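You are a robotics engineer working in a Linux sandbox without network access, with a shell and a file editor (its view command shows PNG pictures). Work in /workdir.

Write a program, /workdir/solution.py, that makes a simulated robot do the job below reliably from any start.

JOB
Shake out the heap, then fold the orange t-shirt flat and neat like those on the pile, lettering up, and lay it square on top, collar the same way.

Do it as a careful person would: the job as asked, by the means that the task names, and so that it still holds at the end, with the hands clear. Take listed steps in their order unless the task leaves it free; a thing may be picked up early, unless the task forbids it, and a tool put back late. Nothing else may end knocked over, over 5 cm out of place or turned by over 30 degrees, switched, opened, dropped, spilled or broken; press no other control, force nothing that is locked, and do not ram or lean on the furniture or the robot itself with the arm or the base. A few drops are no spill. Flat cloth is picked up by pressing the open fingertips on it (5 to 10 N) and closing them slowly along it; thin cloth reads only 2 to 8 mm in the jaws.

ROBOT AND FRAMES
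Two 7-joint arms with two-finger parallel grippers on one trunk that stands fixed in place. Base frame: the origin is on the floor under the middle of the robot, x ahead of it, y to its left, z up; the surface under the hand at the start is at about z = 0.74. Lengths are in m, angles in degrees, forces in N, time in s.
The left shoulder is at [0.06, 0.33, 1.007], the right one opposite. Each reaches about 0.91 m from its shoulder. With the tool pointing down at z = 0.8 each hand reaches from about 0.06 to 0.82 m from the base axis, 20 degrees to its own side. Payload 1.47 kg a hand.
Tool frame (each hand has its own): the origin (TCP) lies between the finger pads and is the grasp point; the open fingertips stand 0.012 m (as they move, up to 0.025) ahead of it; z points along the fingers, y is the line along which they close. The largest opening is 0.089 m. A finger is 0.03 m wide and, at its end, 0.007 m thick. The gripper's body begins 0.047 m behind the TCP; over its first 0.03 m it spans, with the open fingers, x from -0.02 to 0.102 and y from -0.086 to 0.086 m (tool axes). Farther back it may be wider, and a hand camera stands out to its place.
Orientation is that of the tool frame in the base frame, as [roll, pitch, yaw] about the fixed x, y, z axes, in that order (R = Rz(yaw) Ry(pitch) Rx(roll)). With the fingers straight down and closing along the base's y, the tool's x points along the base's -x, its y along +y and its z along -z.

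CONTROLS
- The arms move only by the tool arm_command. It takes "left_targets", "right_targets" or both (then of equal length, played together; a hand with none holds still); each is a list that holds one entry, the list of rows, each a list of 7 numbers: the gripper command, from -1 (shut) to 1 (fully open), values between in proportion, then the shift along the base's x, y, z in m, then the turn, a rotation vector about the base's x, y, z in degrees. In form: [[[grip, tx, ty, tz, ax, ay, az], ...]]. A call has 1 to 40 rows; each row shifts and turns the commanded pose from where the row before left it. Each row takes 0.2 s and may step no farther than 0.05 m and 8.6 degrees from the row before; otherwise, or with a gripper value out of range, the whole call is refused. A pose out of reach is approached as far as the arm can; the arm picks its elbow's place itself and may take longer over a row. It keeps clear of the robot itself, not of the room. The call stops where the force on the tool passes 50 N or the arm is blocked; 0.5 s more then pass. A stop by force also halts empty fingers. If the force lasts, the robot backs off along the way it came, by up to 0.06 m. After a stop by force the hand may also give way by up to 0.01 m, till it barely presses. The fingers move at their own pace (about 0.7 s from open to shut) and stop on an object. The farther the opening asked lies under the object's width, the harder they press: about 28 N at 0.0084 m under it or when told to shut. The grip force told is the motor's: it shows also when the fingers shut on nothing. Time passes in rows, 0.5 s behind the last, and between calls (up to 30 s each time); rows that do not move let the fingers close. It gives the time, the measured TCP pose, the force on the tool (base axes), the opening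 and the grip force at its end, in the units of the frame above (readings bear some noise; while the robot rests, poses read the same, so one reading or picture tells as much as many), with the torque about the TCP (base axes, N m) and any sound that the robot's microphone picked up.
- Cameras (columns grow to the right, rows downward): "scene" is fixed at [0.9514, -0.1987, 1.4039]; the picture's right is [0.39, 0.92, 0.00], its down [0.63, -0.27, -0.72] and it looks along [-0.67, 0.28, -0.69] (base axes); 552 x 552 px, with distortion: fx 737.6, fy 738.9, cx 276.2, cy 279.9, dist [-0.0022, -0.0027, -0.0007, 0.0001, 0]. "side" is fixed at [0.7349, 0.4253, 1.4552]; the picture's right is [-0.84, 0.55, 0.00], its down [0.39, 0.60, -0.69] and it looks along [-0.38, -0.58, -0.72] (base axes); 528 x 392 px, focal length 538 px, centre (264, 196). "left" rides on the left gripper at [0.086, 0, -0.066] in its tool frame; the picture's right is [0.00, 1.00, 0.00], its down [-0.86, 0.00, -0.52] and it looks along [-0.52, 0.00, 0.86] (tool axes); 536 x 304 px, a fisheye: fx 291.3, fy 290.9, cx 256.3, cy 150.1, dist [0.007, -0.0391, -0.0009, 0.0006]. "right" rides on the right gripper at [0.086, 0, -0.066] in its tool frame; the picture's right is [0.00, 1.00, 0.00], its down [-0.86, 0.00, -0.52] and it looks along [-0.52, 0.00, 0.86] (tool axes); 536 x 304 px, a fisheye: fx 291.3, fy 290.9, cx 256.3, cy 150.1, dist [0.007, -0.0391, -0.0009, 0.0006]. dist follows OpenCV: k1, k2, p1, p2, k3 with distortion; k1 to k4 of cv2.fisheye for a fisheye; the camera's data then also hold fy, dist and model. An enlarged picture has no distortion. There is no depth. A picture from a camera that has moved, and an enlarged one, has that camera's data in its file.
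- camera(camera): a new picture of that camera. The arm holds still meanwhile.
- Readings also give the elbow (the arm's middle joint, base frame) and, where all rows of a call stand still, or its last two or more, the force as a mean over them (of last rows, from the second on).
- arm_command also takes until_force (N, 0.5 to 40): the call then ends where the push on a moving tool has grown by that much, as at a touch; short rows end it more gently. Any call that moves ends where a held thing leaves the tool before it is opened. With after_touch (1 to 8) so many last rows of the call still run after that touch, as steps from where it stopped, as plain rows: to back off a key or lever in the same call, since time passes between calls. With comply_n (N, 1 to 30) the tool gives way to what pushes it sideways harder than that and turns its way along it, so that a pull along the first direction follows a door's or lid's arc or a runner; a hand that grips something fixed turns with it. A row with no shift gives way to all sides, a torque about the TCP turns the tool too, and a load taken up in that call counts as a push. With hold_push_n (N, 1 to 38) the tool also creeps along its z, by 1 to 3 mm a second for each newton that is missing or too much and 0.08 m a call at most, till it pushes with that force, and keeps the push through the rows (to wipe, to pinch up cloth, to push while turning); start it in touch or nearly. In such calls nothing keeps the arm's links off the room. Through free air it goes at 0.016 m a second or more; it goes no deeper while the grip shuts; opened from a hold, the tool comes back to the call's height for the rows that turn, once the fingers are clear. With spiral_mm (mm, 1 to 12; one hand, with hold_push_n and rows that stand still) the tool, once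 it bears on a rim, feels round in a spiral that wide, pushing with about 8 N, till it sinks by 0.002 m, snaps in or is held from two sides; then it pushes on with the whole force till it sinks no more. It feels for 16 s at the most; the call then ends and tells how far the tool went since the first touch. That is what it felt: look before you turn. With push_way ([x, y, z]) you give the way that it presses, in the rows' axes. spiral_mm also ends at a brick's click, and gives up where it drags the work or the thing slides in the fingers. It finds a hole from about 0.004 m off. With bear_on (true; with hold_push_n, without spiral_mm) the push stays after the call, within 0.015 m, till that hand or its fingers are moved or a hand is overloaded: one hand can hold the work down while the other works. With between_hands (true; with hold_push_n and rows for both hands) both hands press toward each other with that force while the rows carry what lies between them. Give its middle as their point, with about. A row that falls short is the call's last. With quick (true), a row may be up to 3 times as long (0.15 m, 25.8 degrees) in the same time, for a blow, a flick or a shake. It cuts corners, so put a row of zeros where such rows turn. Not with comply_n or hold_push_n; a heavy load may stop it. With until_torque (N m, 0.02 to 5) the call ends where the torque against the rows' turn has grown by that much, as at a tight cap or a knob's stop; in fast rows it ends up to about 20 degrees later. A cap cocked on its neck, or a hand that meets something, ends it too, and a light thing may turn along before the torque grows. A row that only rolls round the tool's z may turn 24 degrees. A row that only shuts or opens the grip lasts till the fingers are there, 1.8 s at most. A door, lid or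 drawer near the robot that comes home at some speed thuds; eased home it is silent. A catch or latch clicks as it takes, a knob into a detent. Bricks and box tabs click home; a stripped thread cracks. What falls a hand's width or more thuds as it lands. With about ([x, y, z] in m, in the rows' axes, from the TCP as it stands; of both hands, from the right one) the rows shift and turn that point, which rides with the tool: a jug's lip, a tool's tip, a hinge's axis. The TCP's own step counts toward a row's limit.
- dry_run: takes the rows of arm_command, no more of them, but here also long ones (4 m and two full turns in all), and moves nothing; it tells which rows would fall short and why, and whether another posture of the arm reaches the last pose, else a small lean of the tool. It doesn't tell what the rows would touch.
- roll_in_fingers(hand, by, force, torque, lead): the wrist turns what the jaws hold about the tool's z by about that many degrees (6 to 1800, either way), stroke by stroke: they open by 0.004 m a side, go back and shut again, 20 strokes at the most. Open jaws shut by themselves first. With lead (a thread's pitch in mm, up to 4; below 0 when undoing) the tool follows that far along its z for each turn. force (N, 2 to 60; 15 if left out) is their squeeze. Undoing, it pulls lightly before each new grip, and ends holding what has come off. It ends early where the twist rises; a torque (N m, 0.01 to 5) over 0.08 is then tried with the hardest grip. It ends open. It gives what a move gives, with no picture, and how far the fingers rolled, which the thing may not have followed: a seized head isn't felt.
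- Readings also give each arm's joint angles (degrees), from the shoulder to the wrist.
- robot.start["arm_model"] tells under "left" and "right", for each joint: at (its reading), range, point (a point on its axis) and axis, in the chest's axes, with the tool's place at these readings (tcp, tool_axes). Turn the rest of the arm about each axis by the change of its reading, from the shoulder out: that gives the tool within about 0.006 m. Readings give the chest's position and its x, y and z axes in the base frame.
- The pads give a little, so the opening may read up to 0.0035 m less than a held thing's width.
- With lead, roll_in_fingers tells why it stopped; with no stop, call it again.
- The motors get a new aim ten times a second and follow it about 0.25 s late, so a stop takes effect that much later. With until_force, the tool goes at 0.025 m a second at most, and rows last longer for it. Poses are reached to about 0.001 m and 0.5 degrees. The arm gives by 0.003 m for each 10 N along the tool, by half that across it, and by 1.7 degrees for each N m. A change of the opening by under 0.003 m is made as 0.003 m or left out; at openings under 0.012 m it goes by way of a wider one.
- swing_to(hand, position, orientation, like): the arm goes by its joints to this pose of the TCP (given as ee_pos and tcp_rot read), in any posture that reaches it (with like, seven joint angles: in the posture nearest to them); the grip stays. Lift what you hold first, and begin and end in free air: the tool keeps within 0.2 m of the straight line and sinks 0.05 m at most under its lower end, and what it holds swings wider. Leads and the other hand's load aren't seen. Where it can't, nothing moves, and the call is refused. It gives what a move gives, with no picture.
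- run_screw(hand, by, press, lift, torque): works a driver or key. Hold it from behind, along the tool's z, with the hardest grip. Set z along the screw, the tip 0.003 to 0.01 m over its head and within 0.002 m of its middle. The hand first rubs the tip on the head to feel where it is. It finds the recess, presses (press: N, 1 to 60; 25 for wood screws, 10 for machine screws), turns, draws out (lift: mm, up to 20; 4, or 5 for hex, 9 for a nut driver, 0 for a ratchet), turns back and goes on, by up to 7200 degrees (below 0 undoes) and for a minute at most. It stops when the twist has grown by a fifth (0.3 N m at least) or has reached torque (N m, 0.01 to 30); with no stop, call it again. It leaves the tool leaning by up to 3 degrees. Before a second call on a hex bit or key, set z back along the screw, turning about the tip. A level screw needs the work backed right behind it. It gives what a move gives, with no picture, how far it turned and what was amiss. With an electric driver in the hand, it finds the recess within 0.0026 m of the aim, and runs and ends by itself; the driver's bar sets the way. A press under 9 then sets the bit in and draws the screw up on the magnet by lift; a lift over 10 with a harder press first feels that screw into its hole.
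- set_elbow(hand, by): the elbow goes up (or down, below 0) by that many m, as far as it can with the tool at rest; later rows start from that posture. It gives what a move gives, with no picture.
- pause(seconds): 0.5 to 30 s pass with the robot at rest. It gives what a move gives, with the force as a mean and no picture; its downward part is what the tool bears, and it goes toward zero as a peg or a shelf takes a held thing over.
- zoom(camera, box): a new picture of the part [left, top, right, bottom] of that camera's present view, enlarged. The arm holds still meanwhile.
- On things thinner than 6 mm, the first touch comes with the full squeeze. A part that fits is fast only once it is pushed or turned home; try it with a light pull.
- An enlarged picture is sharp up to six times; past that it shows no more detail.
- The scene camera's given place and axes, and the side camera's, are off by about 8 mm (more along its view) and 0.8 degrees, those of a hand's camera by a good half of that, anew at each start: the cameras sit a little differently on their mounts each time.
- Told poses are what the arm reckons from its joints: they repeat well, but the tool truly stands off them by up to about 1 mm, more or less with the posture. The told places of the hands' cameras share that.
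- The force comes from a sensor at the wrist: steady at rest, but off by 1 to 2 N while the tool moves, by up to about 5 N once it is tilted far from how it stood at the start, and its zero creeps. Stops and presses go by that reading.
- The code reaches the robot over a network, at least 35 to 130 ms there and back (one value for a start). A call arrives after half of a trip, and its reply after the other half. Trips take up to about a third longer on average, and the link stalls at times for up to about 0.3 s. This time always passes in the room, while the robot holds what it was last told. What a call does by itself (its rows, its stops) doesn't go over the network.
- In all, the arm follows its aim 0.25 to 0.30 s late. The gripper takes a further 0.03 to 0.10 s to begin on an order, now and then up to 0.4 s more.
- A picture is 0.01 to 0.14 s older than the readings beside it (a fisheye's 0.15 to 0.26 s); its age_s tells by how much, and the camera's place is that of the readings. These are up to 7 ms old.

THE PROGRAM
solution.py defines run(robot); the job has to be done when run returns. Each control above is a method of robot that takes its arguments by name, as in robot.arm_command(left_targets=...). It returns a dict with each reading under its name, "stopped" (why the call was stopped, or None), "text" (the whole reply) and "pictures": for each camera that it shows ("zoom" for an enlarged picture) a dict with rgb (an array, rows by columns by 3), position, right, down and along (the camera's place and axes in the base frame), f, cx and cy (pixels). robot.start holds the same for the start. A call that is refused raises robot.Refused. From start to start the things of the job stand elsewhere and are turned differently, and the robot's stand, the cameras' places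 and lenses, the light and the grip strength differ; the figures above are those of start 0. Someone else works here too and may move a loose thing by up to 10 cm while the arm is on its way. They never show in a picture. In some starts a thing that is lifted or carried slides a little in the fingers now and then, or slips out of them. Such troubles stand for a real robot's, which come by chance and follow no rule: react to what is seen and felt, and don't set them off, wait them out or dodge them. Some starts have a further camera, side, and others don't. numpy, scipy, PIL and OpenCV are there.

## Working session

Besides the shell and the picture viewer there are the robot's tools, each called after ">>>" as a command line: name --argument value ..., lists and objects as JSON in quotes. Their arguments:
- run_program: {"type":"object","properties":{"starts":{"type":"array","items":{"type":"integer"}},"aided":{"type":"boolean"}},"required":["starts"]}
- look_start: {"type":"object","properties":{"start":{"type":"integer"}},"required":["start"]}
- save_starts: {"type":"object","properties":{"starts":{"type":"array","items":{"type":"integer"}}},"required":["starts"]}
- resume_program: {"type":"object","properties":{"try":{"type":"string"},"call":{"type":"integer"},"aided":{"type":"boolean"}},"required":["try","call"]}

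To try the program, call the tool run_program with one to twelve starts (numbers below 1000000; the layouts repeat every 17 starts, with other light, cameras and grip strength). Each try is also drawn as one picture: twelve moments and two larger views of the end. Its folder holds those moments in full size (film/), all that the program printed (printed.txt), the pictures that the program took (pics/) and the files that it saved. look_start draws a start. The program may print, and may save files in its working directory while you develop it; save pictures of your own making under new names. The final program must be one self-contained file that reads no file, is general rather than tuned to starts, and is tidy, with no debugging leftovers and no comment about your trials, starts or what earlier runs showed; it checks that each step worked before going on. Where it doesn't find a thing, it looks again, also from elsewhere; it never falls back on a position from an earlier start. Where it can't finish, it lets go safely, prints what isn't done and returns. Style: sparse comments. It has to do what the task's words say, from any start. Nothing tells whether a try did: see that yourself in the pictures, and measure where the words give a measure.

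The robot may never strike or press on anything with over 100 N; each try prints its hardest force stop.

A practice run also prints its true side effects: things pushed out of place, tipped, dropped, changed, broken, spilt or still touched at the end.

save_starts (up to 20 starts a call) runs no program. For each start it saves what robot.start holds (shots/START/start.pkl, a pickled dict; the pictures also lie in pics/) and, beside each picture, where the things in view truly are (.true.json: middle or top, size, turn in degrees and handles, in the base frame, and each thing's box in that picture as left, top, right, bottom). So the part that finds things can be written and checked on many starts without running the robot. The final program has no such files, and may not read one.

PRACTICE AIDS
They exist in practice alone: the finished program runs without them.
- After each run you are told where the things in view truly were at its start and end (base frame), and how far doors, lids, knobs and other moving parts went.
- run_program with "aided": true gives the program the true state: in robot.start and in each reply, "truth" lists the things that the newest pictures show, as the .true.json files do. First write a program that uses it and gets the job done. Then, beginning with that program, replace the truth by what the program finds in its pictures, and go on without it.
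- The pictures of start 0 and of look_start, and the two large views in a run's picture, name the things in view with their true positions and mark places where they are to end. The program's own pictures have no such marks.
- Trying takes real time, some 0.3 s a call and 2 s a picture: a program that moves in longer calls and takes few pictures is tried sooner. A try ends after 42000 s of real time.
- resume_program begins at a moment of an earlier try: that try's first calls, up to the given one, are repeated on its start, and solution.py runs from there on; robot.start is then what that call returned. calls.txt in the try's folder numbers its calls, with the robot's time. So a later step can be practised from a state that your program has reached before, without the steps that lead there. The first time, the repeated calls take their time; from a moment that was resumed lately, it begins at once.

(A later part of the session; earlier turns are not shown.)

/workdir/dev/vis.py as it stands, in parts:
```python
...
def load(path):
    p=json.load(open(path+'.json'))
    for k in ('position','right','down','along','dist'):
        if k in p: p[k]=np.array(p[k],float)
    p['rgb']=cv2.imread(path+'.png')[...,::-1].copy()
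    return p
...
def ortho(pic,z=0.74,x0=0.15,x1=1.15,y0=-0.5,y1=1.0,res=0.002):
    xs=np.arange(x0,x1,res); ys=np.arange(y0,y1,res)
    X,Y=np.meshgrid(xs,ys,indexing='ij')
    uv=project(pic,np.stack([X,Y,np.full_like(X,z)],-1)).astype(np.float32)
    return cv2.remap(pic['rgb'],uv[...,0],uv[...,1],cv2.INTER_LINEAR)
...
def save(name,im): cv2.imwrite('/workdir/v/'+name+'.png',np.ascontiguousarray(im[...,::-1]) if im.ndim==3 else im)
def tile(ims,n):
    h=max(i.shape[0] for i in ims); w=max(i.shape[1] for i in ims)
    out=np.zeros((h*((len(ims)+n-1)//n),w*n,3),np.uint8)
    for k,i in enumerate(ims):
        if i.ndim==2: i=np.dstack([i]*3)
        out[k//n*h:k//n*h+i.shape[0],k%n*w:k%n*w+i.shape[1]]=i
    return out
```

View /workdir/v/t.png

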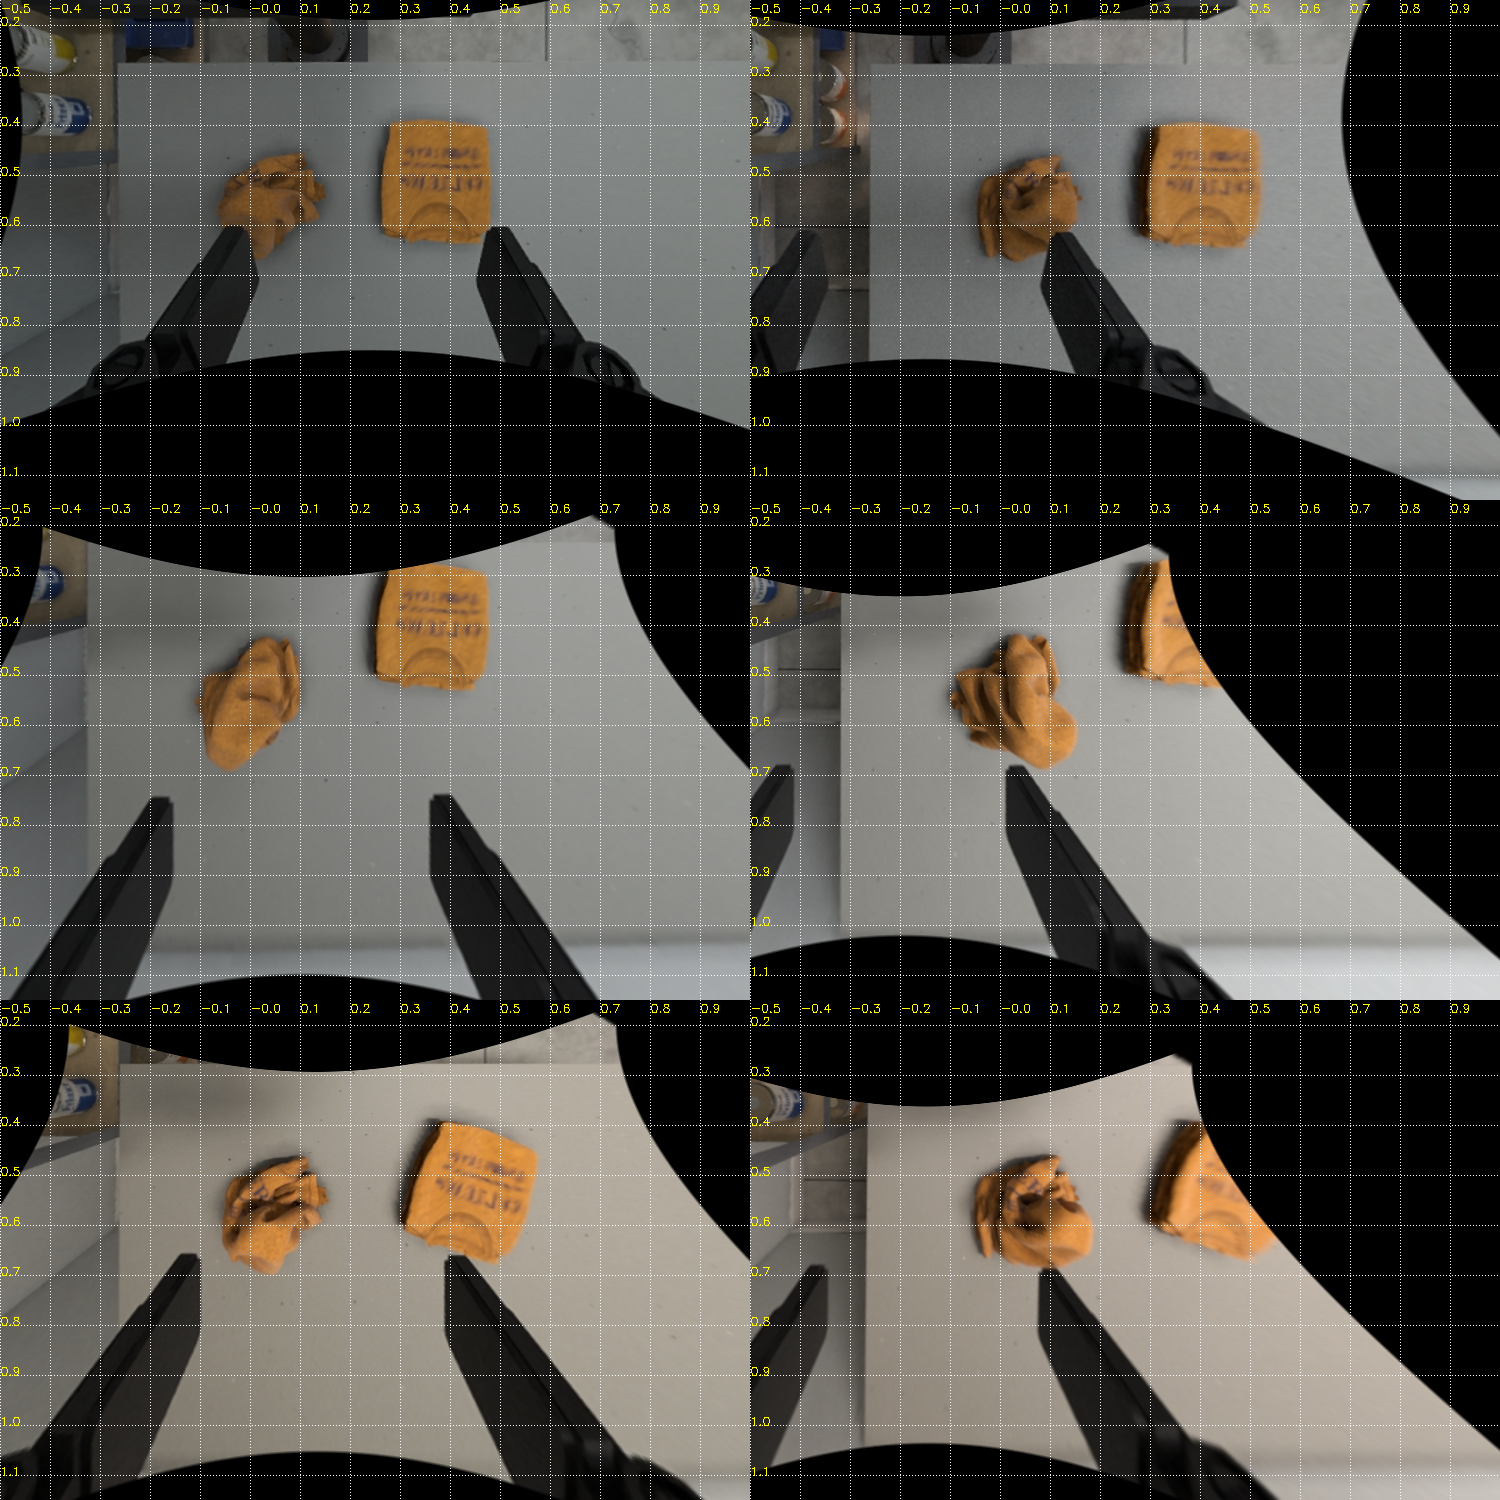

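```bash
cd /workdir; cat > dev/kin.py <<'E'
import pickle, numpy as np
from scipy.spatial.transform import Rotation as Rot
from scipy.optimize import least_squares
S=pickle.load(open('/workdir/shots/0/start.pkl','rb'))
CH=np.array([0,0,1.007])
def rod(a,t):
    K=np.array([[0,-a[2],a[1]],[a[2],0,-a[0]],[-a[1],a[0],0]])
    return np.eye(3)+np.sin(t)*K+(1-np.cos(t))*K@K
class Kin:
    def __init__(s,h):
        m=S['arm_model'][h]; s.at=np.radians(m['at']); s.rng=np.radians(m['range']); s.pt=np.array(m['point'])+CH
        s.ax=np.array(m['axis']); s.ax/=np.linalg.norm(s.ax,axis=1)[:,None]; s.tcp=np.array(m['tcp'])+CH; s.R=np.array(m['tool_axes']).T
    def fk(s,q):
        R=np.eye(3); t=np.zeros(3); P=[];A=[]
        for i in range(7):
            P.append(R@s.pt[i]+t); A.append(R@s.ax[i])
            r=rod(s.ax[i],q[i]-s.at[i]); t=t+R@(s.pt[i]-r@s.pt[i]); R=R@r
        return R@s.tcp+t,R@s.R,np.array(P),np.array(A)
    def ik(s,p,R,q0,it=60,wq=None):
        q=np.array(q0,float)
        for _ in range(it):
            x,Rx,P,A=s.fk(q)
            e=np.r_[p-x,0.3*Rot.from_matrix(R@Rx.T).as_rotvec()]
            if np.linalg.norm(e)<1e-4: break
            J=np.vstack([np.cross(A,x-P).T,0.3*A.T])
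            free=np.ones(7,bool)
            for _ in range(3):
                Jf=J*free
                d=Jf.T@np.linalg.solve(Jf@Jf.T+1e-4*np.eye(6),e)
                hit=((q+d<s.rng[:,0])|(q+d>s.rng[:,1]))&free
                if not hit.any(): break
                free&=~hit
            d*=min(1,0.25/max(abs(d).max(),1e-9))
            q=np.clip(q+d,s.rng[:,0],s.rng[:,1])
        return q,np.linalg.norm(e)
K={h:Kin(h) for h in ('left','right')}
E
python3 - <<'E'
import sys; sys.path.insert(0,'dev')
from kin import *
from base import tool
np.set_printoptions(precision=3,suppress=True,linewidth=200)
print(K['left'].fk(np.radians([-94.5, 25.2, 110.0, 69.4, -26.6, 117.3, -175.5]))[:3])
print(K['right'].fk(np.radians([47.2, 45.5, -52.4, 21.3, 40.2, 119.6, -152.1]))[:3])
k=K['right']
for q in ([0,0,0,90,0,90,0],[0,0,0,180,0,0,0],[0,0,0,160,0,0,0]):
    x,R,P,A=k.fk(np.radians(q)); print(q,x,R,P[[3,4,6]])
# max heights
def R_(az,el,roll=0):
    # fingers toward azimuth az, elevation el (-90 down), camera on top
    z=np.array([np.cos(np.radians(el))*np.cos(np.radians(az)),np.cos(np.radians(el))*np.sin(np.radians(az)),np.sin(np.radians(el))])
    x=np.array([-np.sin(np.radians(el))*np.cos(np.radians(az)),-np.sin(np.radians(el))*np.sin(np.radians(az)),np.cos(np.radians(el))])
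    return np.stack([x,np.cross(z,x),z],1)
for xy in ([0.4,0],[0.5,0],[0.6,0],[0.5,-0.2],[0.7,-0.2],[0.8,-0.2],[0.8,0]):
  for el in (-90,-60,-30,0,30):
    az=np.degrees(np.arctan2(xy[1]+0.33,xy[0]-0.06))
    q=np.radians([az,10,0,90,0,80,0]); best=None
    for z in np.arange(0.75,1.9,0.02):
        q2,e=k.ik(np.r_[xy,z],R_(az,el),q)
        if e<1e-3: best=(z,np.degrees(q2).round()); q=q2
    print(xy,el,best)
E
```

```text
(array([0.451, 0.449, 1.25 ]), array([[-1.   ,  0.002, -0.005],
       [ 0.002,  1.   , -0.001],
       [ 0.005, -0.001, -1.   ]]), array([[0.06 , 0.33 , 1.007],
       [0.06 , 0.33 , 1.007],
       [0.05 , 0.454, 1.272],
       [0.101, 0.442, 1.28 ],
       [0.376, 0.455, 1.497],
       [0.376, 0.455, 1.497],
       [0.451, 0.449, 1.4  ]]))
(array([0.53 , 0.016, 1.164]), array([[-1.   ,  0.004,  0.004],
       [ 0.004,  1.   , -0.004],
       [-0.004, -0.004, -1.   ]]), array([[ 0.06 , -0.33 ,  1.007],
       [ 0.06 , -0.33 ,  1.007],
       [ 0.202, -0.177,  1.212],
       [ 0.248, -0.188,  1.19 ],
       [ 0.462, -0.018,  1.41 ],
       [ 0.462, -0.018,  1.41 ],
       [ 0.529,  0.017,  1.313]]))
[0, 0, 0, 90, 0, 90, 0] [ 0.531 -0.33   1.131] [[ 1.  0.  0.]
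 [ 0. -1. -0.]
 [ 0.  0. -1.]] [[ 0.112 -0.33   1.3  ]
 [ 0.455 -0.33   1.378]
 [ 0.531 -0.33   1.281]]
[0, 0, 0, 180, 0, 0, 0] [ 0.266 -0.33   0.711] [[ 1.  0.  0.]
 [ 0. -1. -0.]
 [ 0.  0. -1.]] [[ 0.112 -0.33   1.3  ]
 [ 0.19  -0.33   0.958]
 [ 0.266 -0.33   0.861]]
[0, 0, 0, 160, 0, 0, 0] [ 0.458 -0.33   0.799] [[ 0.94   0.     0.342]
 [ 0.    -1.    -0.   ]
 [ 0.342  0.    -0.94 ]] [[ 0.112 -0.33   1.3  ]
 [ 0.302 -0.33   1.005]
 [ 0.407 -0.33   0.94 ]]
[0.4, 0] -90 (np.float64(1.2700000000000005), array([ 44.,  23.,   0.,  33.,   0., 125.,   0.]))
[0.4, 0] -60 (np.float64(1.4100000000000006), array([ 45.,   9.,  -1.,  36.,   0., 105.,  -0.]))
[0.4, 0] -30 (np.float64(1.5500000000000007), array([ 56.,  -0., -12.,  42.,  -0.,  78.,   0.]))
[0.4, 0] 0 (np.float64(1.6900000000000008), array([ 27.,   8.,  26.,  29., -10.,  54.,   2.]))
[0.4, 0] 30 (np.float64(1.770000000000001), array([ 19.,  24.,  79.,  22., -72.,  27.,  18.]))
[0.5, 0] -90 (np.float64(1.1900000000000004), array([ 37.,  27.,   0.,  42.,   0., 111.,   0.]))
[0.5, 0] -60 (np.float64(1.3700000000000006), array([ 37.,  21.,   0.,  28.,   0., 101.,   0.]))
[0.5, 0] -30 (np.float64(1.5100000000000007), array([ 57.,   5., -24.,  47.,   5.,  68.,  -2.]))
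[0.5, 0] 0 (np.float64(1.6500000000000008), array([34., 10.,  4., 39., -2., 42.,  1.]))
[0.5, 0] 30 (np.float64(1.7100000000000009), array([40., 13., -4., 46.,  5.,  1., -4.]))
[0.6, 0] -90 (np.float64(1.0900000000000003), array([ 31.,  45.,   0.,  31.,   0., 104.,   0.]))
[0.6, 0] -60 (np.float64(1.2900000000000005), array([31., 23.,  0., 44.,  0., 84.,  0.]))
[0.6, 0] -30 (np.float64(1.4700000000000006), array([31., 19., -0., 35.,  0., 65., -0.]))
[0.6, 0] 0 (np.float64(1.5900000000000007), array([ 39.,  15., -11.,  45.,   6.,  30.,  -3.]))
[0.6, 0] 30 (np.float64(1.6500000000000008), array([ 44.,  32., -24.,  29.,  45.,   1., -31.]))
[0.5, -0.2] -90 (np.float64(1.2700000000000005), array([ 16.,  15.,   0.,  44.,   0., 120.,   0.]))
[0.5, -0.2] -60 (np.float64(1.4100000000000006), array([ 12.,   4.,   5.,  44.,  -1., 103.,   0.]))
[0.5, -0.2] -30 (np.float64(1.5500000000000007), array([ 58.,  -5., -34.,  46.,  -8.,  78.,   3.]))
[0.5, -0.2] 0 (np.float64(1.6900000000000008), array([ 64.,   1., -49.,  39.,   2.,  51.,  -1.]))
[0.5, -0.2] 30 (np.float64(1.770000000000001), array([-26.,   9.,  54.,  41., -27.,  14.,  14.]))
[0.7, -0.2] -90 (np.float64(1.0500000000000003), array([11., 47.,  0., 34.,  0., 99.,  0.]))
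[0.7, -0.2] -60 (np.float64(1.2700000000000005), array([11., 25.,  0., 44.,  0., 81.,  0.]))
[0.7, -0.2] -30 (np.float64(1.4500000000000006), array([12., 19., -0., 40.,  0., 61., -0.]))
[0.7, -0.2] 0 (np.float64(1.5900000000000007), array([10., 29.,  5., 23., -5., 39.,  1.]))
[0.7, -0.2] 30 (np.float64(1.6300000000000008), array([11., 31.,  0., 36., -0., -6.,  0.]))
[0.8, -0.2] -90 None
[0.8, -0.2] -60 (np.float64(1.1500000000000004), array([10., 44.,  0., 34.,  0., 72.,  0.]))
[0.8, -0.2] -30 (np.float64(1.3500000000000005), array([10., 31.,  0., 42.,  0., 47.,  0.]))
[0.8, -0.2] 0 (np.float64(1.4900000000000007), array([ 15.,  39., -15.,  27.,  16.,  24.,  -6.]))
[0.8, -0.2] 30 (np.float64(1.4900000000000007), array([  6.,  49.,  30.,  32.,   7., -20., -34.]))
[0.8, 0] -90 None
[0.8, 0] -60 (np.float64(1.0100000000000002), array([24., 58.,  0., 33.,  0., 58., -0.]))
[0.8, 0] -30 (np.float64(1.2700000000000005), array([24., 42.,  0., 37.,  0., 41., -0.]))
[0.8, 0] 0 (np.float64(1.3900000000000006), array([24., 42., -0., 40.,  0.,  8., -0.]))
[0.8, 0] 30 (np.float64(1.3900000000000006), array([  24.,   71., -151.,   23.,   23.,  -15.,  129.]))
```

```bash
cd /workdir; python3 - <<'E'
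import sys; sys.path.insert(0,'dev')
from vis import *
ims=[load(f'shots/{i}/pics/000_side')['rgb'] for i in range(17)]
ims=[cv2.resize(i,None,fx=0.62,fy=0.62,interpolation=cv2.INTER_AREA) for i in ims]
save('t',tile(ims,6))
save('t2',tile([cv2.resize(load(p)['rgb'],None,fx=1.5,fy=1.5) for p in ('shots/10/pics/000_scene','runs/002_start0/pics/003_right','shots/10/pics/000_right','shots/0/pics/000_side')],2))
E
```

```text
(no output)
```

View /workdir/v/t2.png

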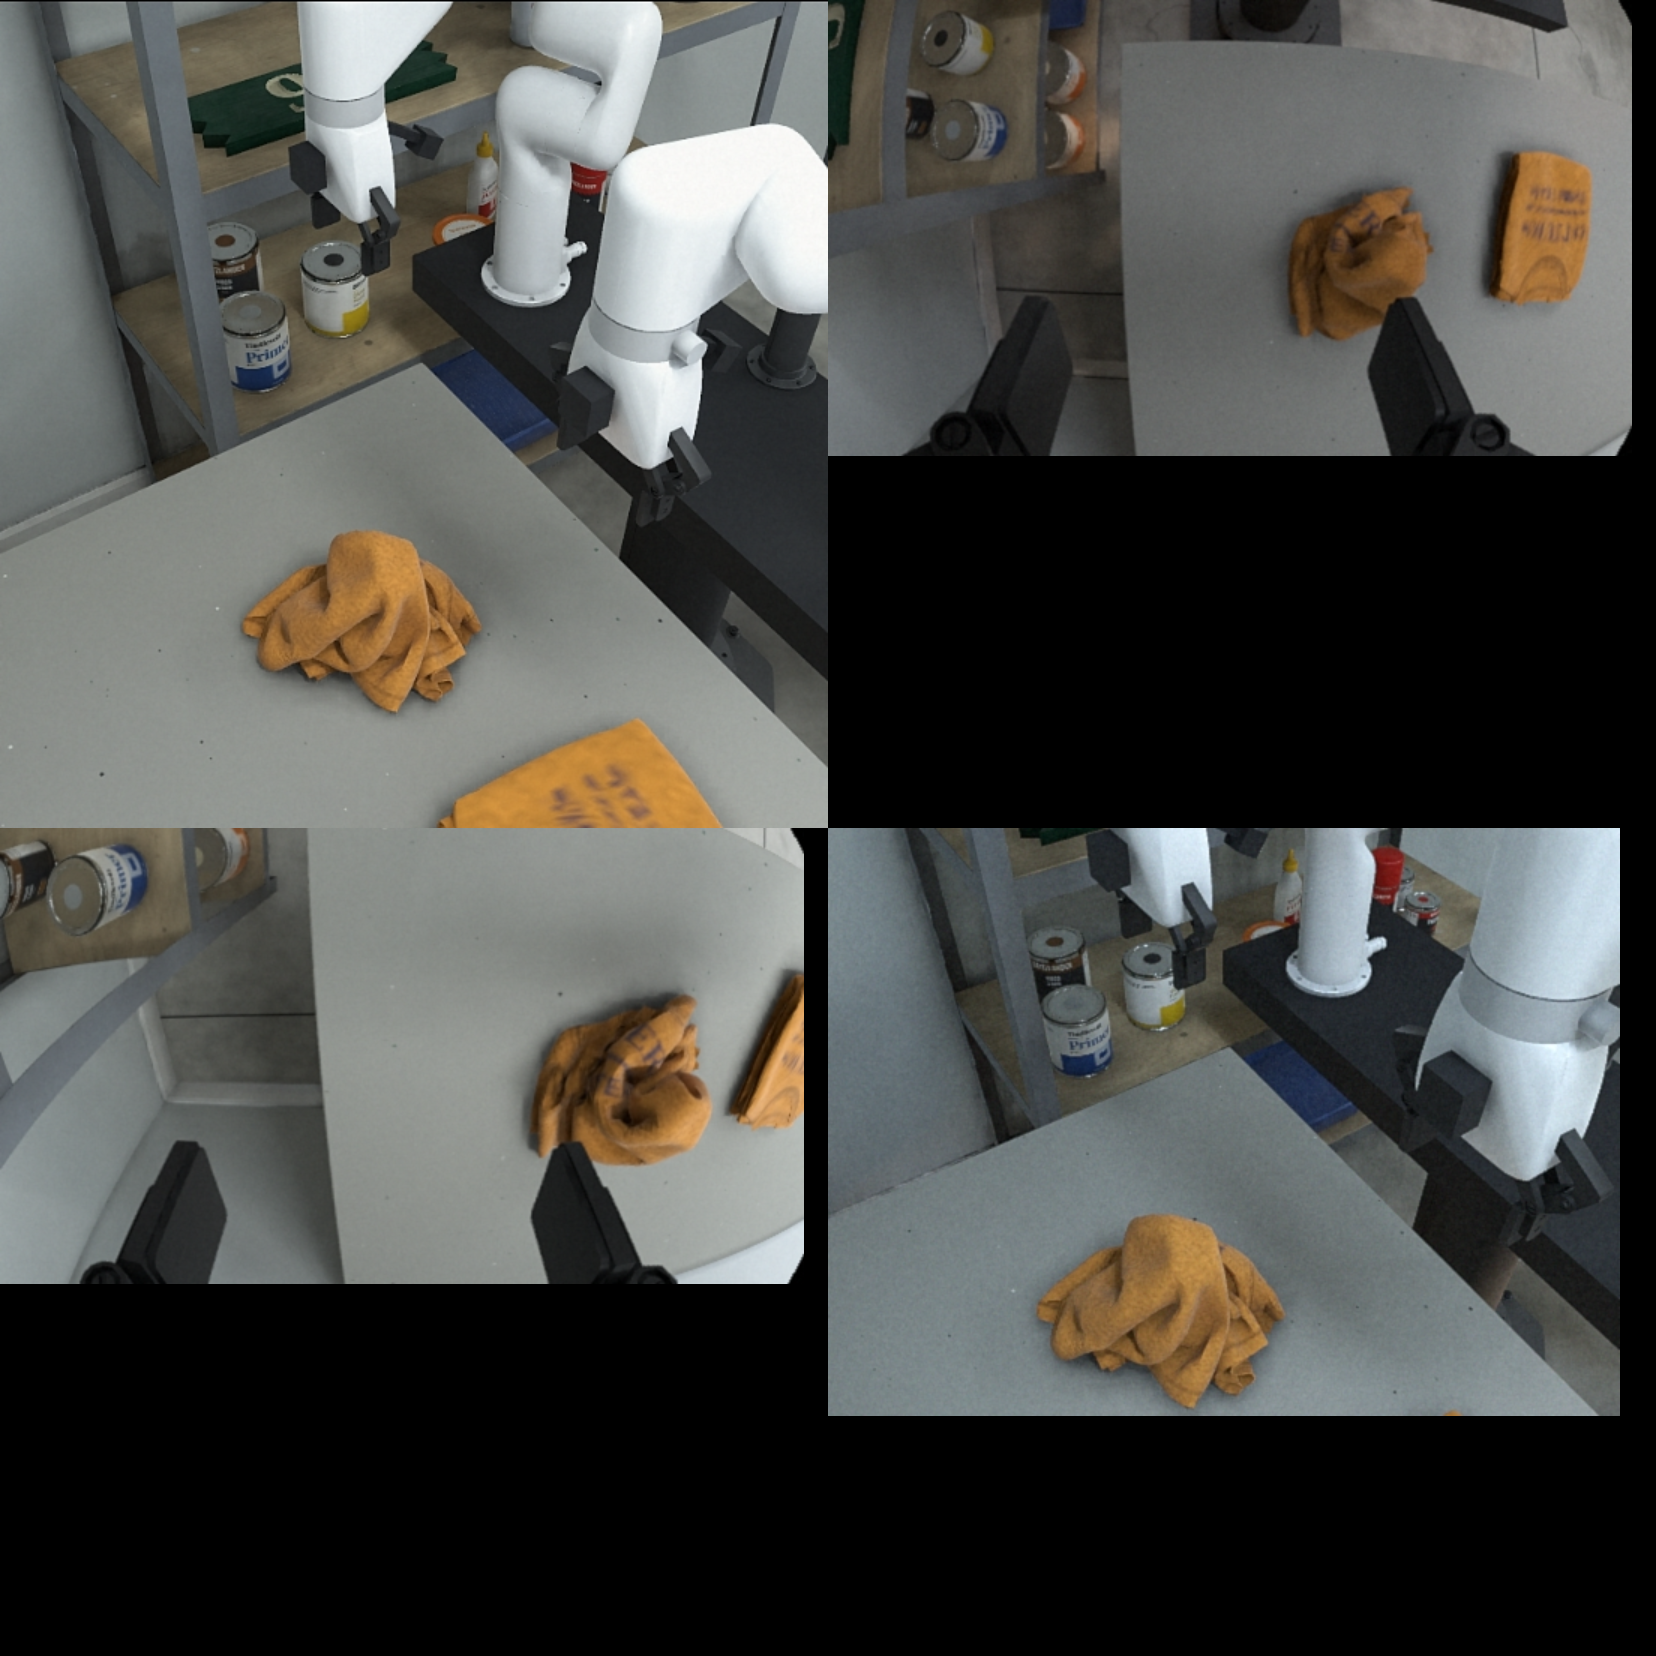

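```bash
cd /workdir; cat >> dev/vis.py <<'E'
def ray(pic,uv):
    uv=np.asarray(uv,float)
    x=(uv[...,0]-pic['cx'])/pic['f']; y=(uv[...,1]-pic['cy'])/pic.get('fy',pic['f'])
    if pic.get('model')=='fisheye':
        k=pic['dist']; r=np.hypot(x,y)+1e-12; t=r.copy()
        for _ in range(8): t=r/(1+k[0]*t**2+k[1]*t**4+k[2]*t**6+k[3]*t**8)
        x,y,z=x*np.sin(t)/r,y*np.sin(t)/r,np.cos(t)
    else: z=np.ones_like(x)
    d=x[...,None]*pic['right']+y[...,None]*pic['down']+z[...,None]*pic['along']
    return d/np.linalg.norm(d,axis=-1,keepdims=True)
def onz(pic,uv,z):
    d=ray(pic,uv); return pic['position']+d*((z-pic['position'][2])/d[...,2])[...,None]
E
python3 - <<'E'
import sys; sys.path.insert(0,'dev')
from vis import *
print(onz(load('runs/002_start0/pics/003_right'),[[181,119],[105,125],[112,248]],0))
print(onz(load('shots/10/pics/000_right'),[[183,38],[100,90],[112,180]],0))
print(onz(load('runs/002_start0/pics/003_right'),[[440,10],[490,20]],0.74))
E
```

```text
[[ 0.48297901 -0.47838971  0.        ]
 [ 0.50132921 -0.87235487  0.        ]
 [ 1.15931844 -0.91818556  0.        ]]
[[ 0.48921539 -0.49109122  0.        ]
 [ 0.6790489  -0.89343911  0.        ]
 [ 1.16463827 -0.95932228  0.        ]]
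[[0.19191217 0.27000416 0.74      ]
 [0.17262971 0.45747822 0.74      ]]
```

```bash
cd /workdir; which tcc as ld rustc go node luajit perl java 2>/dev/null; ldconfig -p | grep -i -E "llvm|mesa|EGL|libGL|gccjit|opencl"; lscpu | grep -E "Model name|Flags|MHz" | cut -c1-1500; python3 - <<'E'
import sys; sys.path.insert(0,'dev')
from vis import *
ims=[]
for i in (0,1,4,7,9,16):
    o=ortho(load(f'shots/{i}/pics/000_left'),x0=0.25,x1=0.8,y0=-0.4,y1=0.6).astype(np.float32)+4
    r,g,b=o[...,0],o[...,1],o[...,2]
    a=np.log(r/b); c=np.log(np.sqrt(r*b)/g)
    ims+= [o.clip(0,255).astype(np.uint8),np.clip(a*120+40,0,255).astype(np.uint8),np.clip(c*400+128,0,255).astype(np.uint8)]
    print(i,np.percentile(a,[10,30,50,70,80,90,95,99]).round(2))
save('t',tile(ims,3))
E
```

```text
0 [-0.03 -0.02 -0.01  0.    0.01  0.94  1.03  1.14]
1 [0.   0.12 0.14 0.16 0.18 1.05 1.15 1.29]
4 [-0.04 -0.02 -0.01  0.    0.01  0.95  1.04  1.15]
7 [-0.01  0.    0.    0.01  0.04  1.03  1.1   1.17]
9 [0.   0.17 0.18 0.2  0.23 1.24 1.33 1.4 ]
16 [0.   0.02 0.03 0.09 0.14 1.03 1.12 1.23]bash: ldconfig: command not found
bash: lscpu: command not found
```

View /workdir/v/t.png

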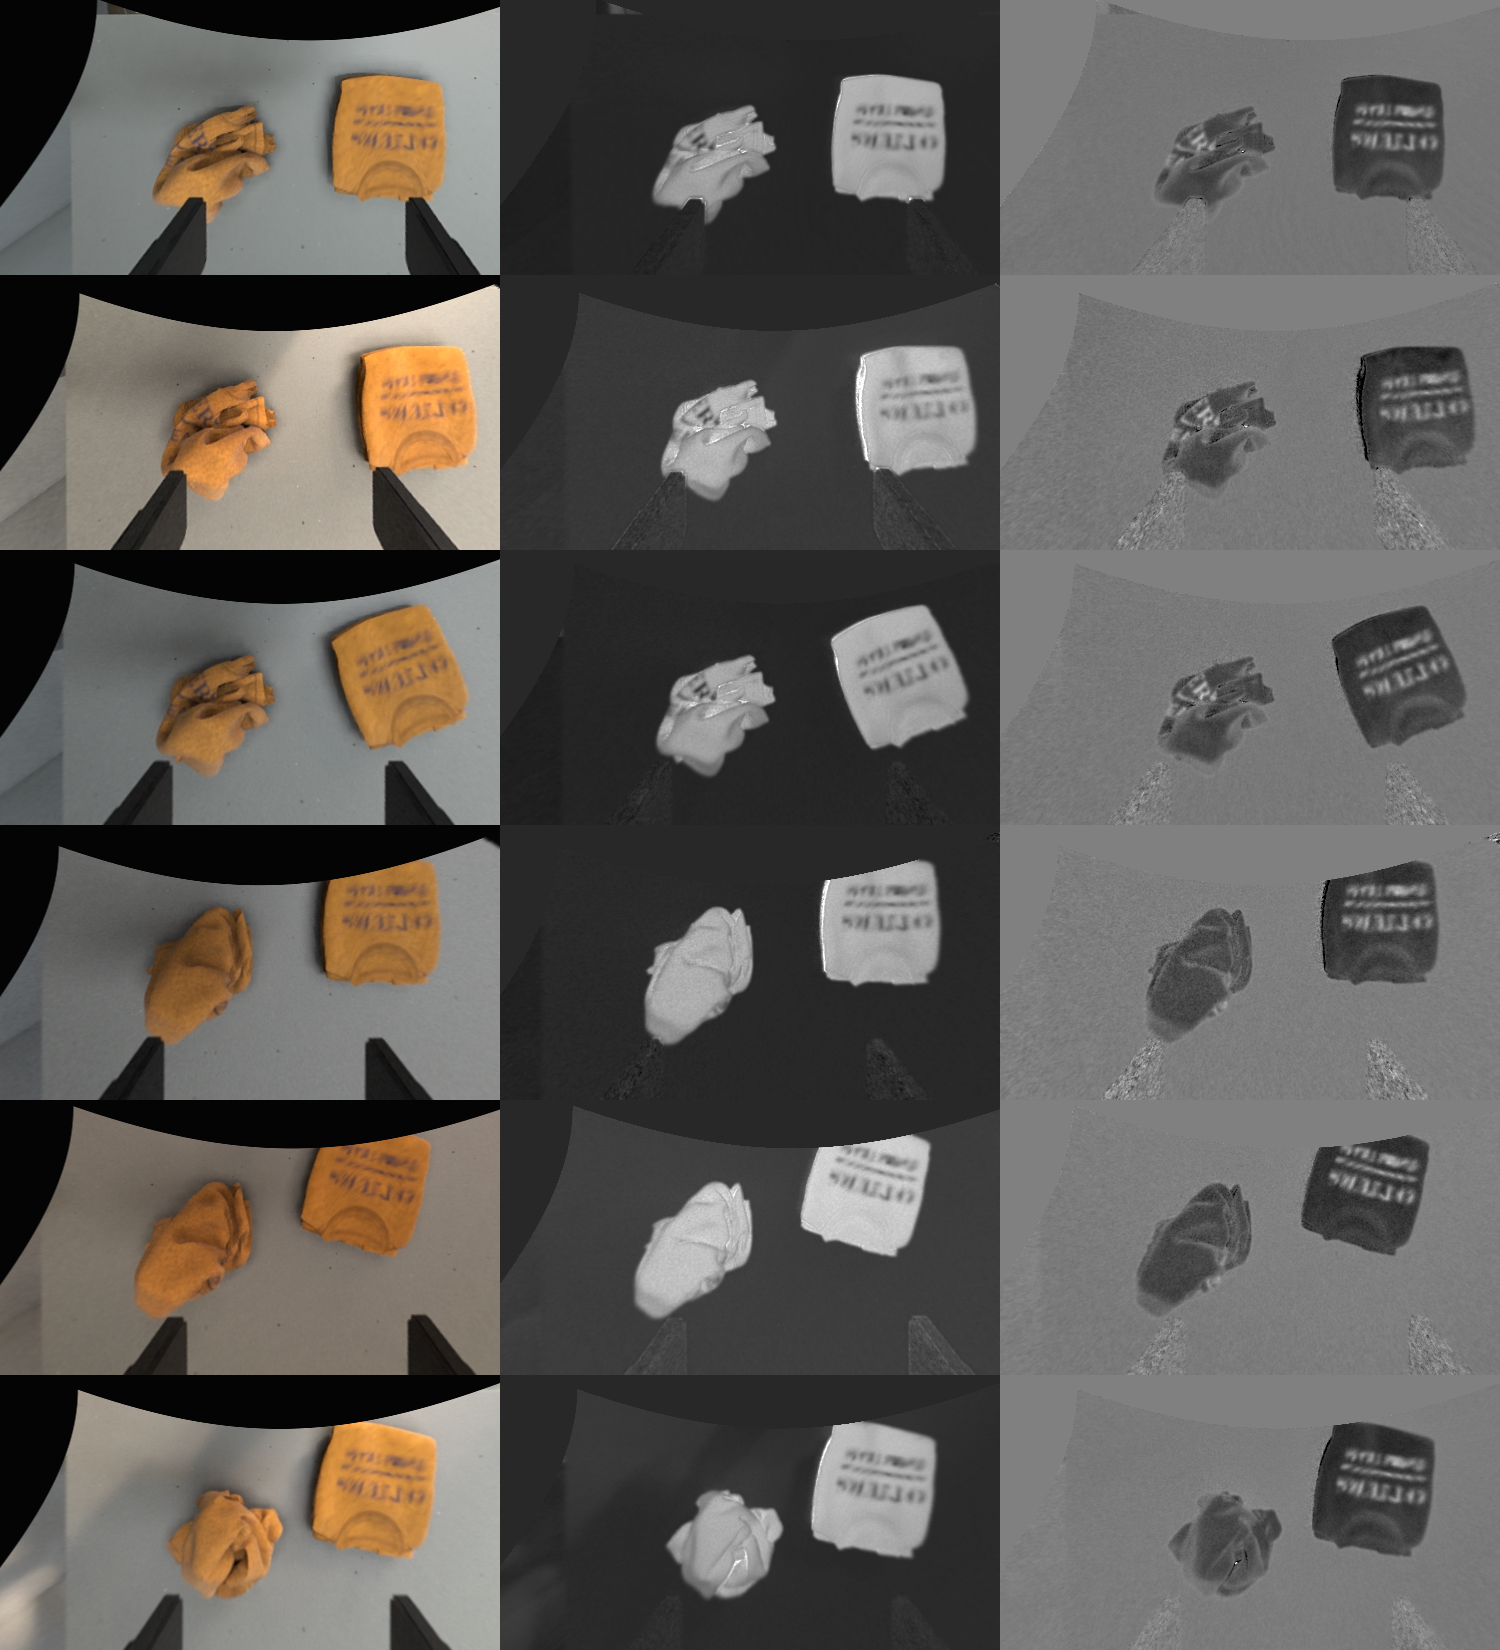

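>>> run_program --starts '[0,6,13]' --aided true

```text
start 0: the program ran to its end; ended at 43 s after 37 calls; force stops 0; side effects: none; picture: runs/003_start0/film.png
truly, at the start (base frame, m): orange t-shirt middle [0.559, 0.04, 0.775], its own corners (two of the hem, then the upper outer ends) [[0.64, 0.036, 0.742], [0.564, 0.017, 0.741], [0.542, 0.138, 0.741], [0.62, -0.033, 0.743]], the middle of its top edge [0.468, 0.093, 0.741], 17% lying open; folded orange t-shirt middle [0.516, 0.367, 0.771], turned -92.0 degrees; folded orange t-shirt middle [0.522, 0.367, 0.75], turned -93.0 degrees
truly, at the end (base frame, m): orange t-shirt middle [0.463, -0.098, 0.769], its own corners (two of the hem, then the upper outer ends) [[0.455, -0.106, 0.744], [0.444, -0.113, 0.745], [0.402, -0.249, 0.741], [0.521, 0.105, 0.747]], the middle of its top edge [0.528, -0.074, 0.745], 22% lying open
-0.039, 0.829]}]
cam left [{'name': 'orange t-shirt', 'centre': [0.46, -0.111, 0.92], 'corners': [[0.368, -0.212, 0.824], [0.413, -0.25, 0.748], [0.586, 0.01, 1.064], [0.541, 0.016, 1.002]], 'top_z': 1.076, 'own_corners': [[0.428, -0.111, 0.806], [0.473, -0.11, 0.847], [0.41, -0.236, 0.741], [0.57, 0.007, 1.067]], 'lies_open': 0.12, 'neck': [0.509, -0.039, 0.826]}]
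[01:11:13 t=42.0 rows=12 {'quick': True}] stop=stopped in row 2 (right hand): the arm was blocked (forearm on something outside); the commanded pose is now the measured one
    l p=[0.5552, 0.0107, 1.0865] err=0.373 w=0.0048 f=[-2.8, 1.8, 8.3] elbow=[0.106, 0.2659, 1.294] q=[86, 7, -52, 101, -8, 52, 44]
    r p=[0.424, -0.1532, 1.026] err=0.227 w=0.0051 f=[-1.3, 0.7, 1.3] elbow=[-0.005, -0.495, 1.2462] q=[60, -45, -32, 154, -50, 35, 18]
    ! the right forearm leant on something, up to 52 N
    ! hardest press of base, trunk or arm so far: 115 N
    ! stops so far: 10
    ! stopped in row 2 (right hand): the arm was blocked (forearm on something outside); the commanded pose is now the measured one
[01:11:33 t=42.8 rows=8 {'quick': True}] stop=stopped in row 2 (right hand): the arm was blocked (forearm on something outside); the commanded pose is now the measured one
    l p=[0.5537, 0.0162, 1.0918] err=0.283 w=0.0496 f=[0.8, 2.3, 3.3] elbow=[0.1058, 0.273, 1.2952] q=[84, 6, -50, 101, -9, 53, 44]
    r p=[0.422, -0.1517, 1.0254] err=0.310 w=0.0504 f=[-2.5, 2.0, 3.0] elbow=[-0.005, -0.495, 1.2462] q=[60, -45, -31, 154, -50, 35, 18]
    ! the right forearm leant on something, up to 29 N
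    ! hardest press of base, trunk or arm so far: 115 N
    ! stops so far: 11
    ! stopped in row 2 (right hand): the arm was blocked (forearm on something outside); the commanded pose is now the measured one
cam left [{'name': 'orange t-shirt', 'centre': [0.462, -0.098, 0.769], 'corners': [[0.362, -0.19, 0.752], [0.406, -0.264, 0.742], [0.573, -0.046, 0.754], [0.506, 0.117, 0.742]], 'top_z': 0.858, 'own_corners': [[0.455, -0.106, 0.744], [0.444, -0.113, 0.745], [0.402, -0.249, 0.741], [0.521, 0.105, 0.747]], 'lies_open': 0.22, 'neck': [0.528, -0.074, 0.745]}]
cam right [{'name': 'orange t-shirt', 'centre': [0.463, -0.098, 0.769], 'corners': [[0.362, -0.191, 0.753], [0.406, -0.264, 0.742], [0.573, -0.046, 0.755], [0.506, 0.117, 0.742]], 'top_z': 0.856, 'own_corners': [[0.455, -0.106, 0.744], [0.444, -0.113, 0.745], [0.402, -0.249, 0.741], [0.521, 0.105, 0.747]], 'lies_open': 0.22, 'neck': [0.528, -0.074, 0.745]}]

start 6: the program ran to its end; ended at 48 s after 31 calls; force stops 0; side effects: none; picture: runs/003_start6/film.png
truly, at the start (base frame, m): orange t-shirt middle [0.527, 0.01, 0.775], its own corners (two of the hem, then the upper outer ends) [[0.446, 0.015, 0.742], [0.522, 0.033, 0.741], [0.544, -0.088, 0.741], [0.466, 0.083, 0.743]], the middle of its top edge [0.618, -0.043, 0.741], 17% lying open; folded orange t-shirt middle [0.451, 0.353, 0.771], turned -116.0 degrees; folded orange t-shirt middle [0.457, 0.356, 0.75], turned -117.0 degrees
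truly, at the end (base frame, m): orange t-shirt middle [0.354, 0.037, 0.763], its own corners (two of the hem, then the upper outer ends) [[0.481, -0.139, 0.742], [0.413, -0.049, 0.75], [0.347, 0.129, 0.75], [0.351, 0.153, 0.752]], the middle of its top edge [0.392, 0.12, 0.762], 24% lying open
0.09, 1.178], [0.538, 0.086, 1.274], [0.533, 0.096, 1.292]], 'lies_open': 0.12, 'neck': [0.553, 0.064, 1.309]}]
[01:07:46 t=42.4 rows=1 {}] stop=None
    l p=[0.5173, 0.1008, 1.3297] err=0.008 w=0.0108 f=[2.3, -16.5, 0.8] elbow=[0.0429, 0.397, 1.2958] q=[60, -22, -22, 100, -24, 52, -4]
    r p=[0.5179, -0.1405, 1.3289] err=0.008 w=0.0072 f=[-0.5, 16.5, 0.0] elbow=[0.0318, -0.4159, 1.2909] q=[58, -26, -24, 103, -23, 52, -8]
d 0.256 pull 16.5
cam scene [{'name': 'orange t-shirt', 'centre': [0.537, -0.023, 1.271], 'corners': [[0.5, 0.105, 1.313], [0.524, -0.171, 1.106], [0.563, -0.177, 1.127], [0.565, 0.132, 1.296]], 'top_z': 1.351, 'own_corners': [[0.519, -0.149, 1.071], [0.539, -0.098, 1.179], [0.543, 0.089, 1.277], [0.534, 0.104, 1.293]], 'lies_open': 0.12, 'neck': [0.55, 0.069, 1.315]}]
cam left [{'name': 'orange t-shirt', 'centre': [0.536, -0.023, 1.271], 'corners': [[0.5, 0.105, 1.313], [0.522, -0.171, 1.169], [0.561, -0.177, 1.127], [0.565, 0.132, 1.296]], 'top_z': 1.351, 'own_corners': [[0.52, -0.151, 1.071], [0.539, -0.098, 1.179], [0.543, 0.089, 1.277], [0.534, 0.104, 1.293]], 'lies_open': 0.12, 'neck': [0.55, 0.069, 1.315]}]
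[01:10:15 t=45.2 rows=10 {'quick': True}] stop=None
    l p=[0.3674, 0.0959, 0.8261] err=0.010 w=0.0108 f=[2.5, -22.2, -0.5] elbow=[0.0868, 0.3319, 1.3031] q=[66, -7, -29, 154, -17, 23, 7]
    r p=[0.3674, -0.1412, 0.8258] err=0.010 w=0.0072 f=[-1.9, 22.1, 0.5] elbow=[0.073, -0.3619, 1.303] q=[60, -13, -31, 159, -23, 22, 5]
[01:11:08 t=47.5 rows=7 {'quick': True}] stop=None
    l p=[0.476, 0.1624, 1.3226] err=0.015 w=0.0888 f=[0.4, 0.1, -0.1] elbow=[0.0609, 0.3559, 1.3041] q=[54, -14, -18, 80, -20, 89, 31]
    r p=[0.4767, -0.1619, 1.3242] err=0.014 w=0.0888 f=[1.4, -0.9, 0.8] elbow=[0.0599, -0.3531, 1.3041] q=[51, -13, -16, 80, -20, 88, 32]
cam left [{'name': 'orange t-shirt', 'centre': [0.354, 0.037, 0.763], 'corners': [[0.298, 0.15, 0.754], [0.394, -0.184, 0.745], [0.488, -0.136, 0.75], [0.361, 0.206, 0.77]], 'top_z': 0.826, 'own_corners': [[0.481, -0.139, 0.742], [0.413, -0.049, 0.75], [0.347, 0.129, 0.75], [0.351, 0.153, 0.752]], 'lies_open': 0.24, 'neck': [0.392, 0.12, 0.762]}]
cam right [{'name': 'orange t-shirt', 'centre': [0.354, 0.037, 0.763], 'corners': [[0.298, 0.15, 0.754], [0.394, -0.184, 0.745], [0.488, -0.136, 0.75], [0.361, 0.206, 0.77]], 'top_z': 0.826, 'own_corners': [[0.481, -0.139, 0.742], [0.413, -0.049, 0.75], [0.347, 0.129, 0.75], [0.351, 0.153, 0.752]], 'lies_open': 0.24, 'neck': [0.392, 0.12, 0.762]}]

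start 13: the program ran to its end; ended at 50 s after 37 calls; force stops 0; side effects: pressed on rack with the arm or base; picture: runs/003_start13/film.png
truly, at the start (base frame, m): orange t-shirt middle [0.558, 0.062, 0.777], its own corners (two of the hem, then the upper outer ends) [[0.546, 0.13, 0.742], [0.576, 0.085, 0.742], [0.568, -0.048, 0.741], [0.495, 0.076, 0.745]], the middle of its top edge [0.551, 0.028, 0.798], 17% lying open; folded orange t-shirt middle [0.473, 0.382, 0.771], turned -88.0 degrees; folded orange t-shirt middle [0.481, 0.385, 0.75], turned -89.0 degrees
truly, at the end (base frame, m): orange t-shirt middle [0.379, -0.164, 0.746], its own corners (two of the hem, then the upper outer ends) [[0.304, 0.041, 0.742], [0.448, -0.013, 0.749], [0.475, -0.257, 0.741], [0.492, -0.075, 0.741]], the middle of its top edge [0.394, -0.271, 0.674], 31% lying open
press of base, trunk or arm so far: 270 N
    ! stops so far: 5
    ! stopped in row 2 (right hand): the arm was blocked (forearm on something outside); the commanded pose is now the measured one
d 0.4550000000000003 pull 8.15
cam scene [{'name': 'orange t-shirt', 'centre': [0.534, -0.081, 1.241], 'corners': [[0.511, 0.188, 1.312], [0.496, -0.216, 1.31], [0.59, -0.223, 1.196], [0.551, 0.17, 1.304]], 'top_z': 1.341, 'own_corners': [[0.531, 0.154, 1.341], [0.582, 0.01, 1.155], [0.577, -0.164, 1.175], [0.51, -0.056, 1.051]], 'lies_open': 0.16, 'neck': [0.581, -0.201, 1.249]}]
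cam left [{'name': 'orange t-shirt', 'centre': [0.534, -0.082, 1.24], 'corners': [[0.511, 0.187, 1.311], [0.496, -0.216, 1.31], [0.586, -0.227, 1.194], [0.551, 0.169, 1.303]], 'top_z': 1.341, 'own_corners': [[0.531, 0.153, 1.34], [0.589, 0.005, 1.153], [0.573, -0.166, 1.175], [0.506, -0.061, 1.05]], 'lies_open': 0.16, 'neck': [0.58, -0.202, 1.248]}]
[01:14:18 t=46.9 rows=10 {'quick': True}] stop=None
    l p=[0.3644, 0.1902, 0.826] err=0.010 w=0.0060 f=[2.0, -30.4, 0.0] elbow=[0.0481, 0.389, 1.299] q=[51, -19, -32, 164, -24, 23, -3]
    r p=[0.3621, -0.2344, 0.8246] err=0.006 w=0.0088 f=[-1.1, 30.6, -1.4] elbow=[0.0072, -0.3441, 1.3001] q=[16, -21, 1, 168, 3, 21, -31]
    ! the right forearm leant on something, up to 9 N
    ! hardest press of base, trunk or arm so far: 270 N
    ! stops so far: 5
[01:15:17 t=49.9 rows=7 {'quick': True}] stop=None
    l p=[0.4759, 0.1611, 1.3243] err=0.013 w=0.0884 f=[0.1, 0.2, 0.3] elbow=[0.056, 0.347, 1.304] q=[44, -13, -10, 80, -19, 88, 30]
    r p=[0.4783, -0.1595, 1.3284] err=0.010 w=0.0887 f=[0.3, 0.1, -0.3] elbow=[0.0368, -0.3109, 1.3029] q=[1, -14, 22, 80, -6, 86, 24]
    ! hardest press of base, trunk or arm so far: 270 N
    ! stops so far: 5
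cam left [{'name': 'orange t-shirt', 'centre': [0.379, -0.164, 0.746], 'corners': [[0.304, 0.041, 0.742], [0.301, -0.284, 0.725], [0.472, -0.28, 0.742], [0.47, -0.009, 0.751]], 'top_z': 0.798, 'own_corners': [[0.304, 0.041, 0.742], [0.448, -0.013, 0.749], [0.475, -0.257, 0.741], [0.492, -0.075, 0.741]], 'lies_open': 0.31, 'neck': [0.394, -0.272, 0.674]}]
cam right [{'name': 'orange t-shirt', 'centre': [0.379, -0.164, 0.746], 'corners': [[0.304, 0.041, 0.742], [0.301, -0.284, 0.725], [0.472, -0.28, 0.742], [0.47, -0.009, 0.751]], 'top_z': 0.798, 'own_corners': [[0.304, 0.041, 0.742], [0.448, -0.013, 0.749], [0.475, -0.257, 0.741], [0.492, -0.075, 0.741]], 'lies_open': 0.31, 'neck': [0.394, -0.271, 0.674]}]
```

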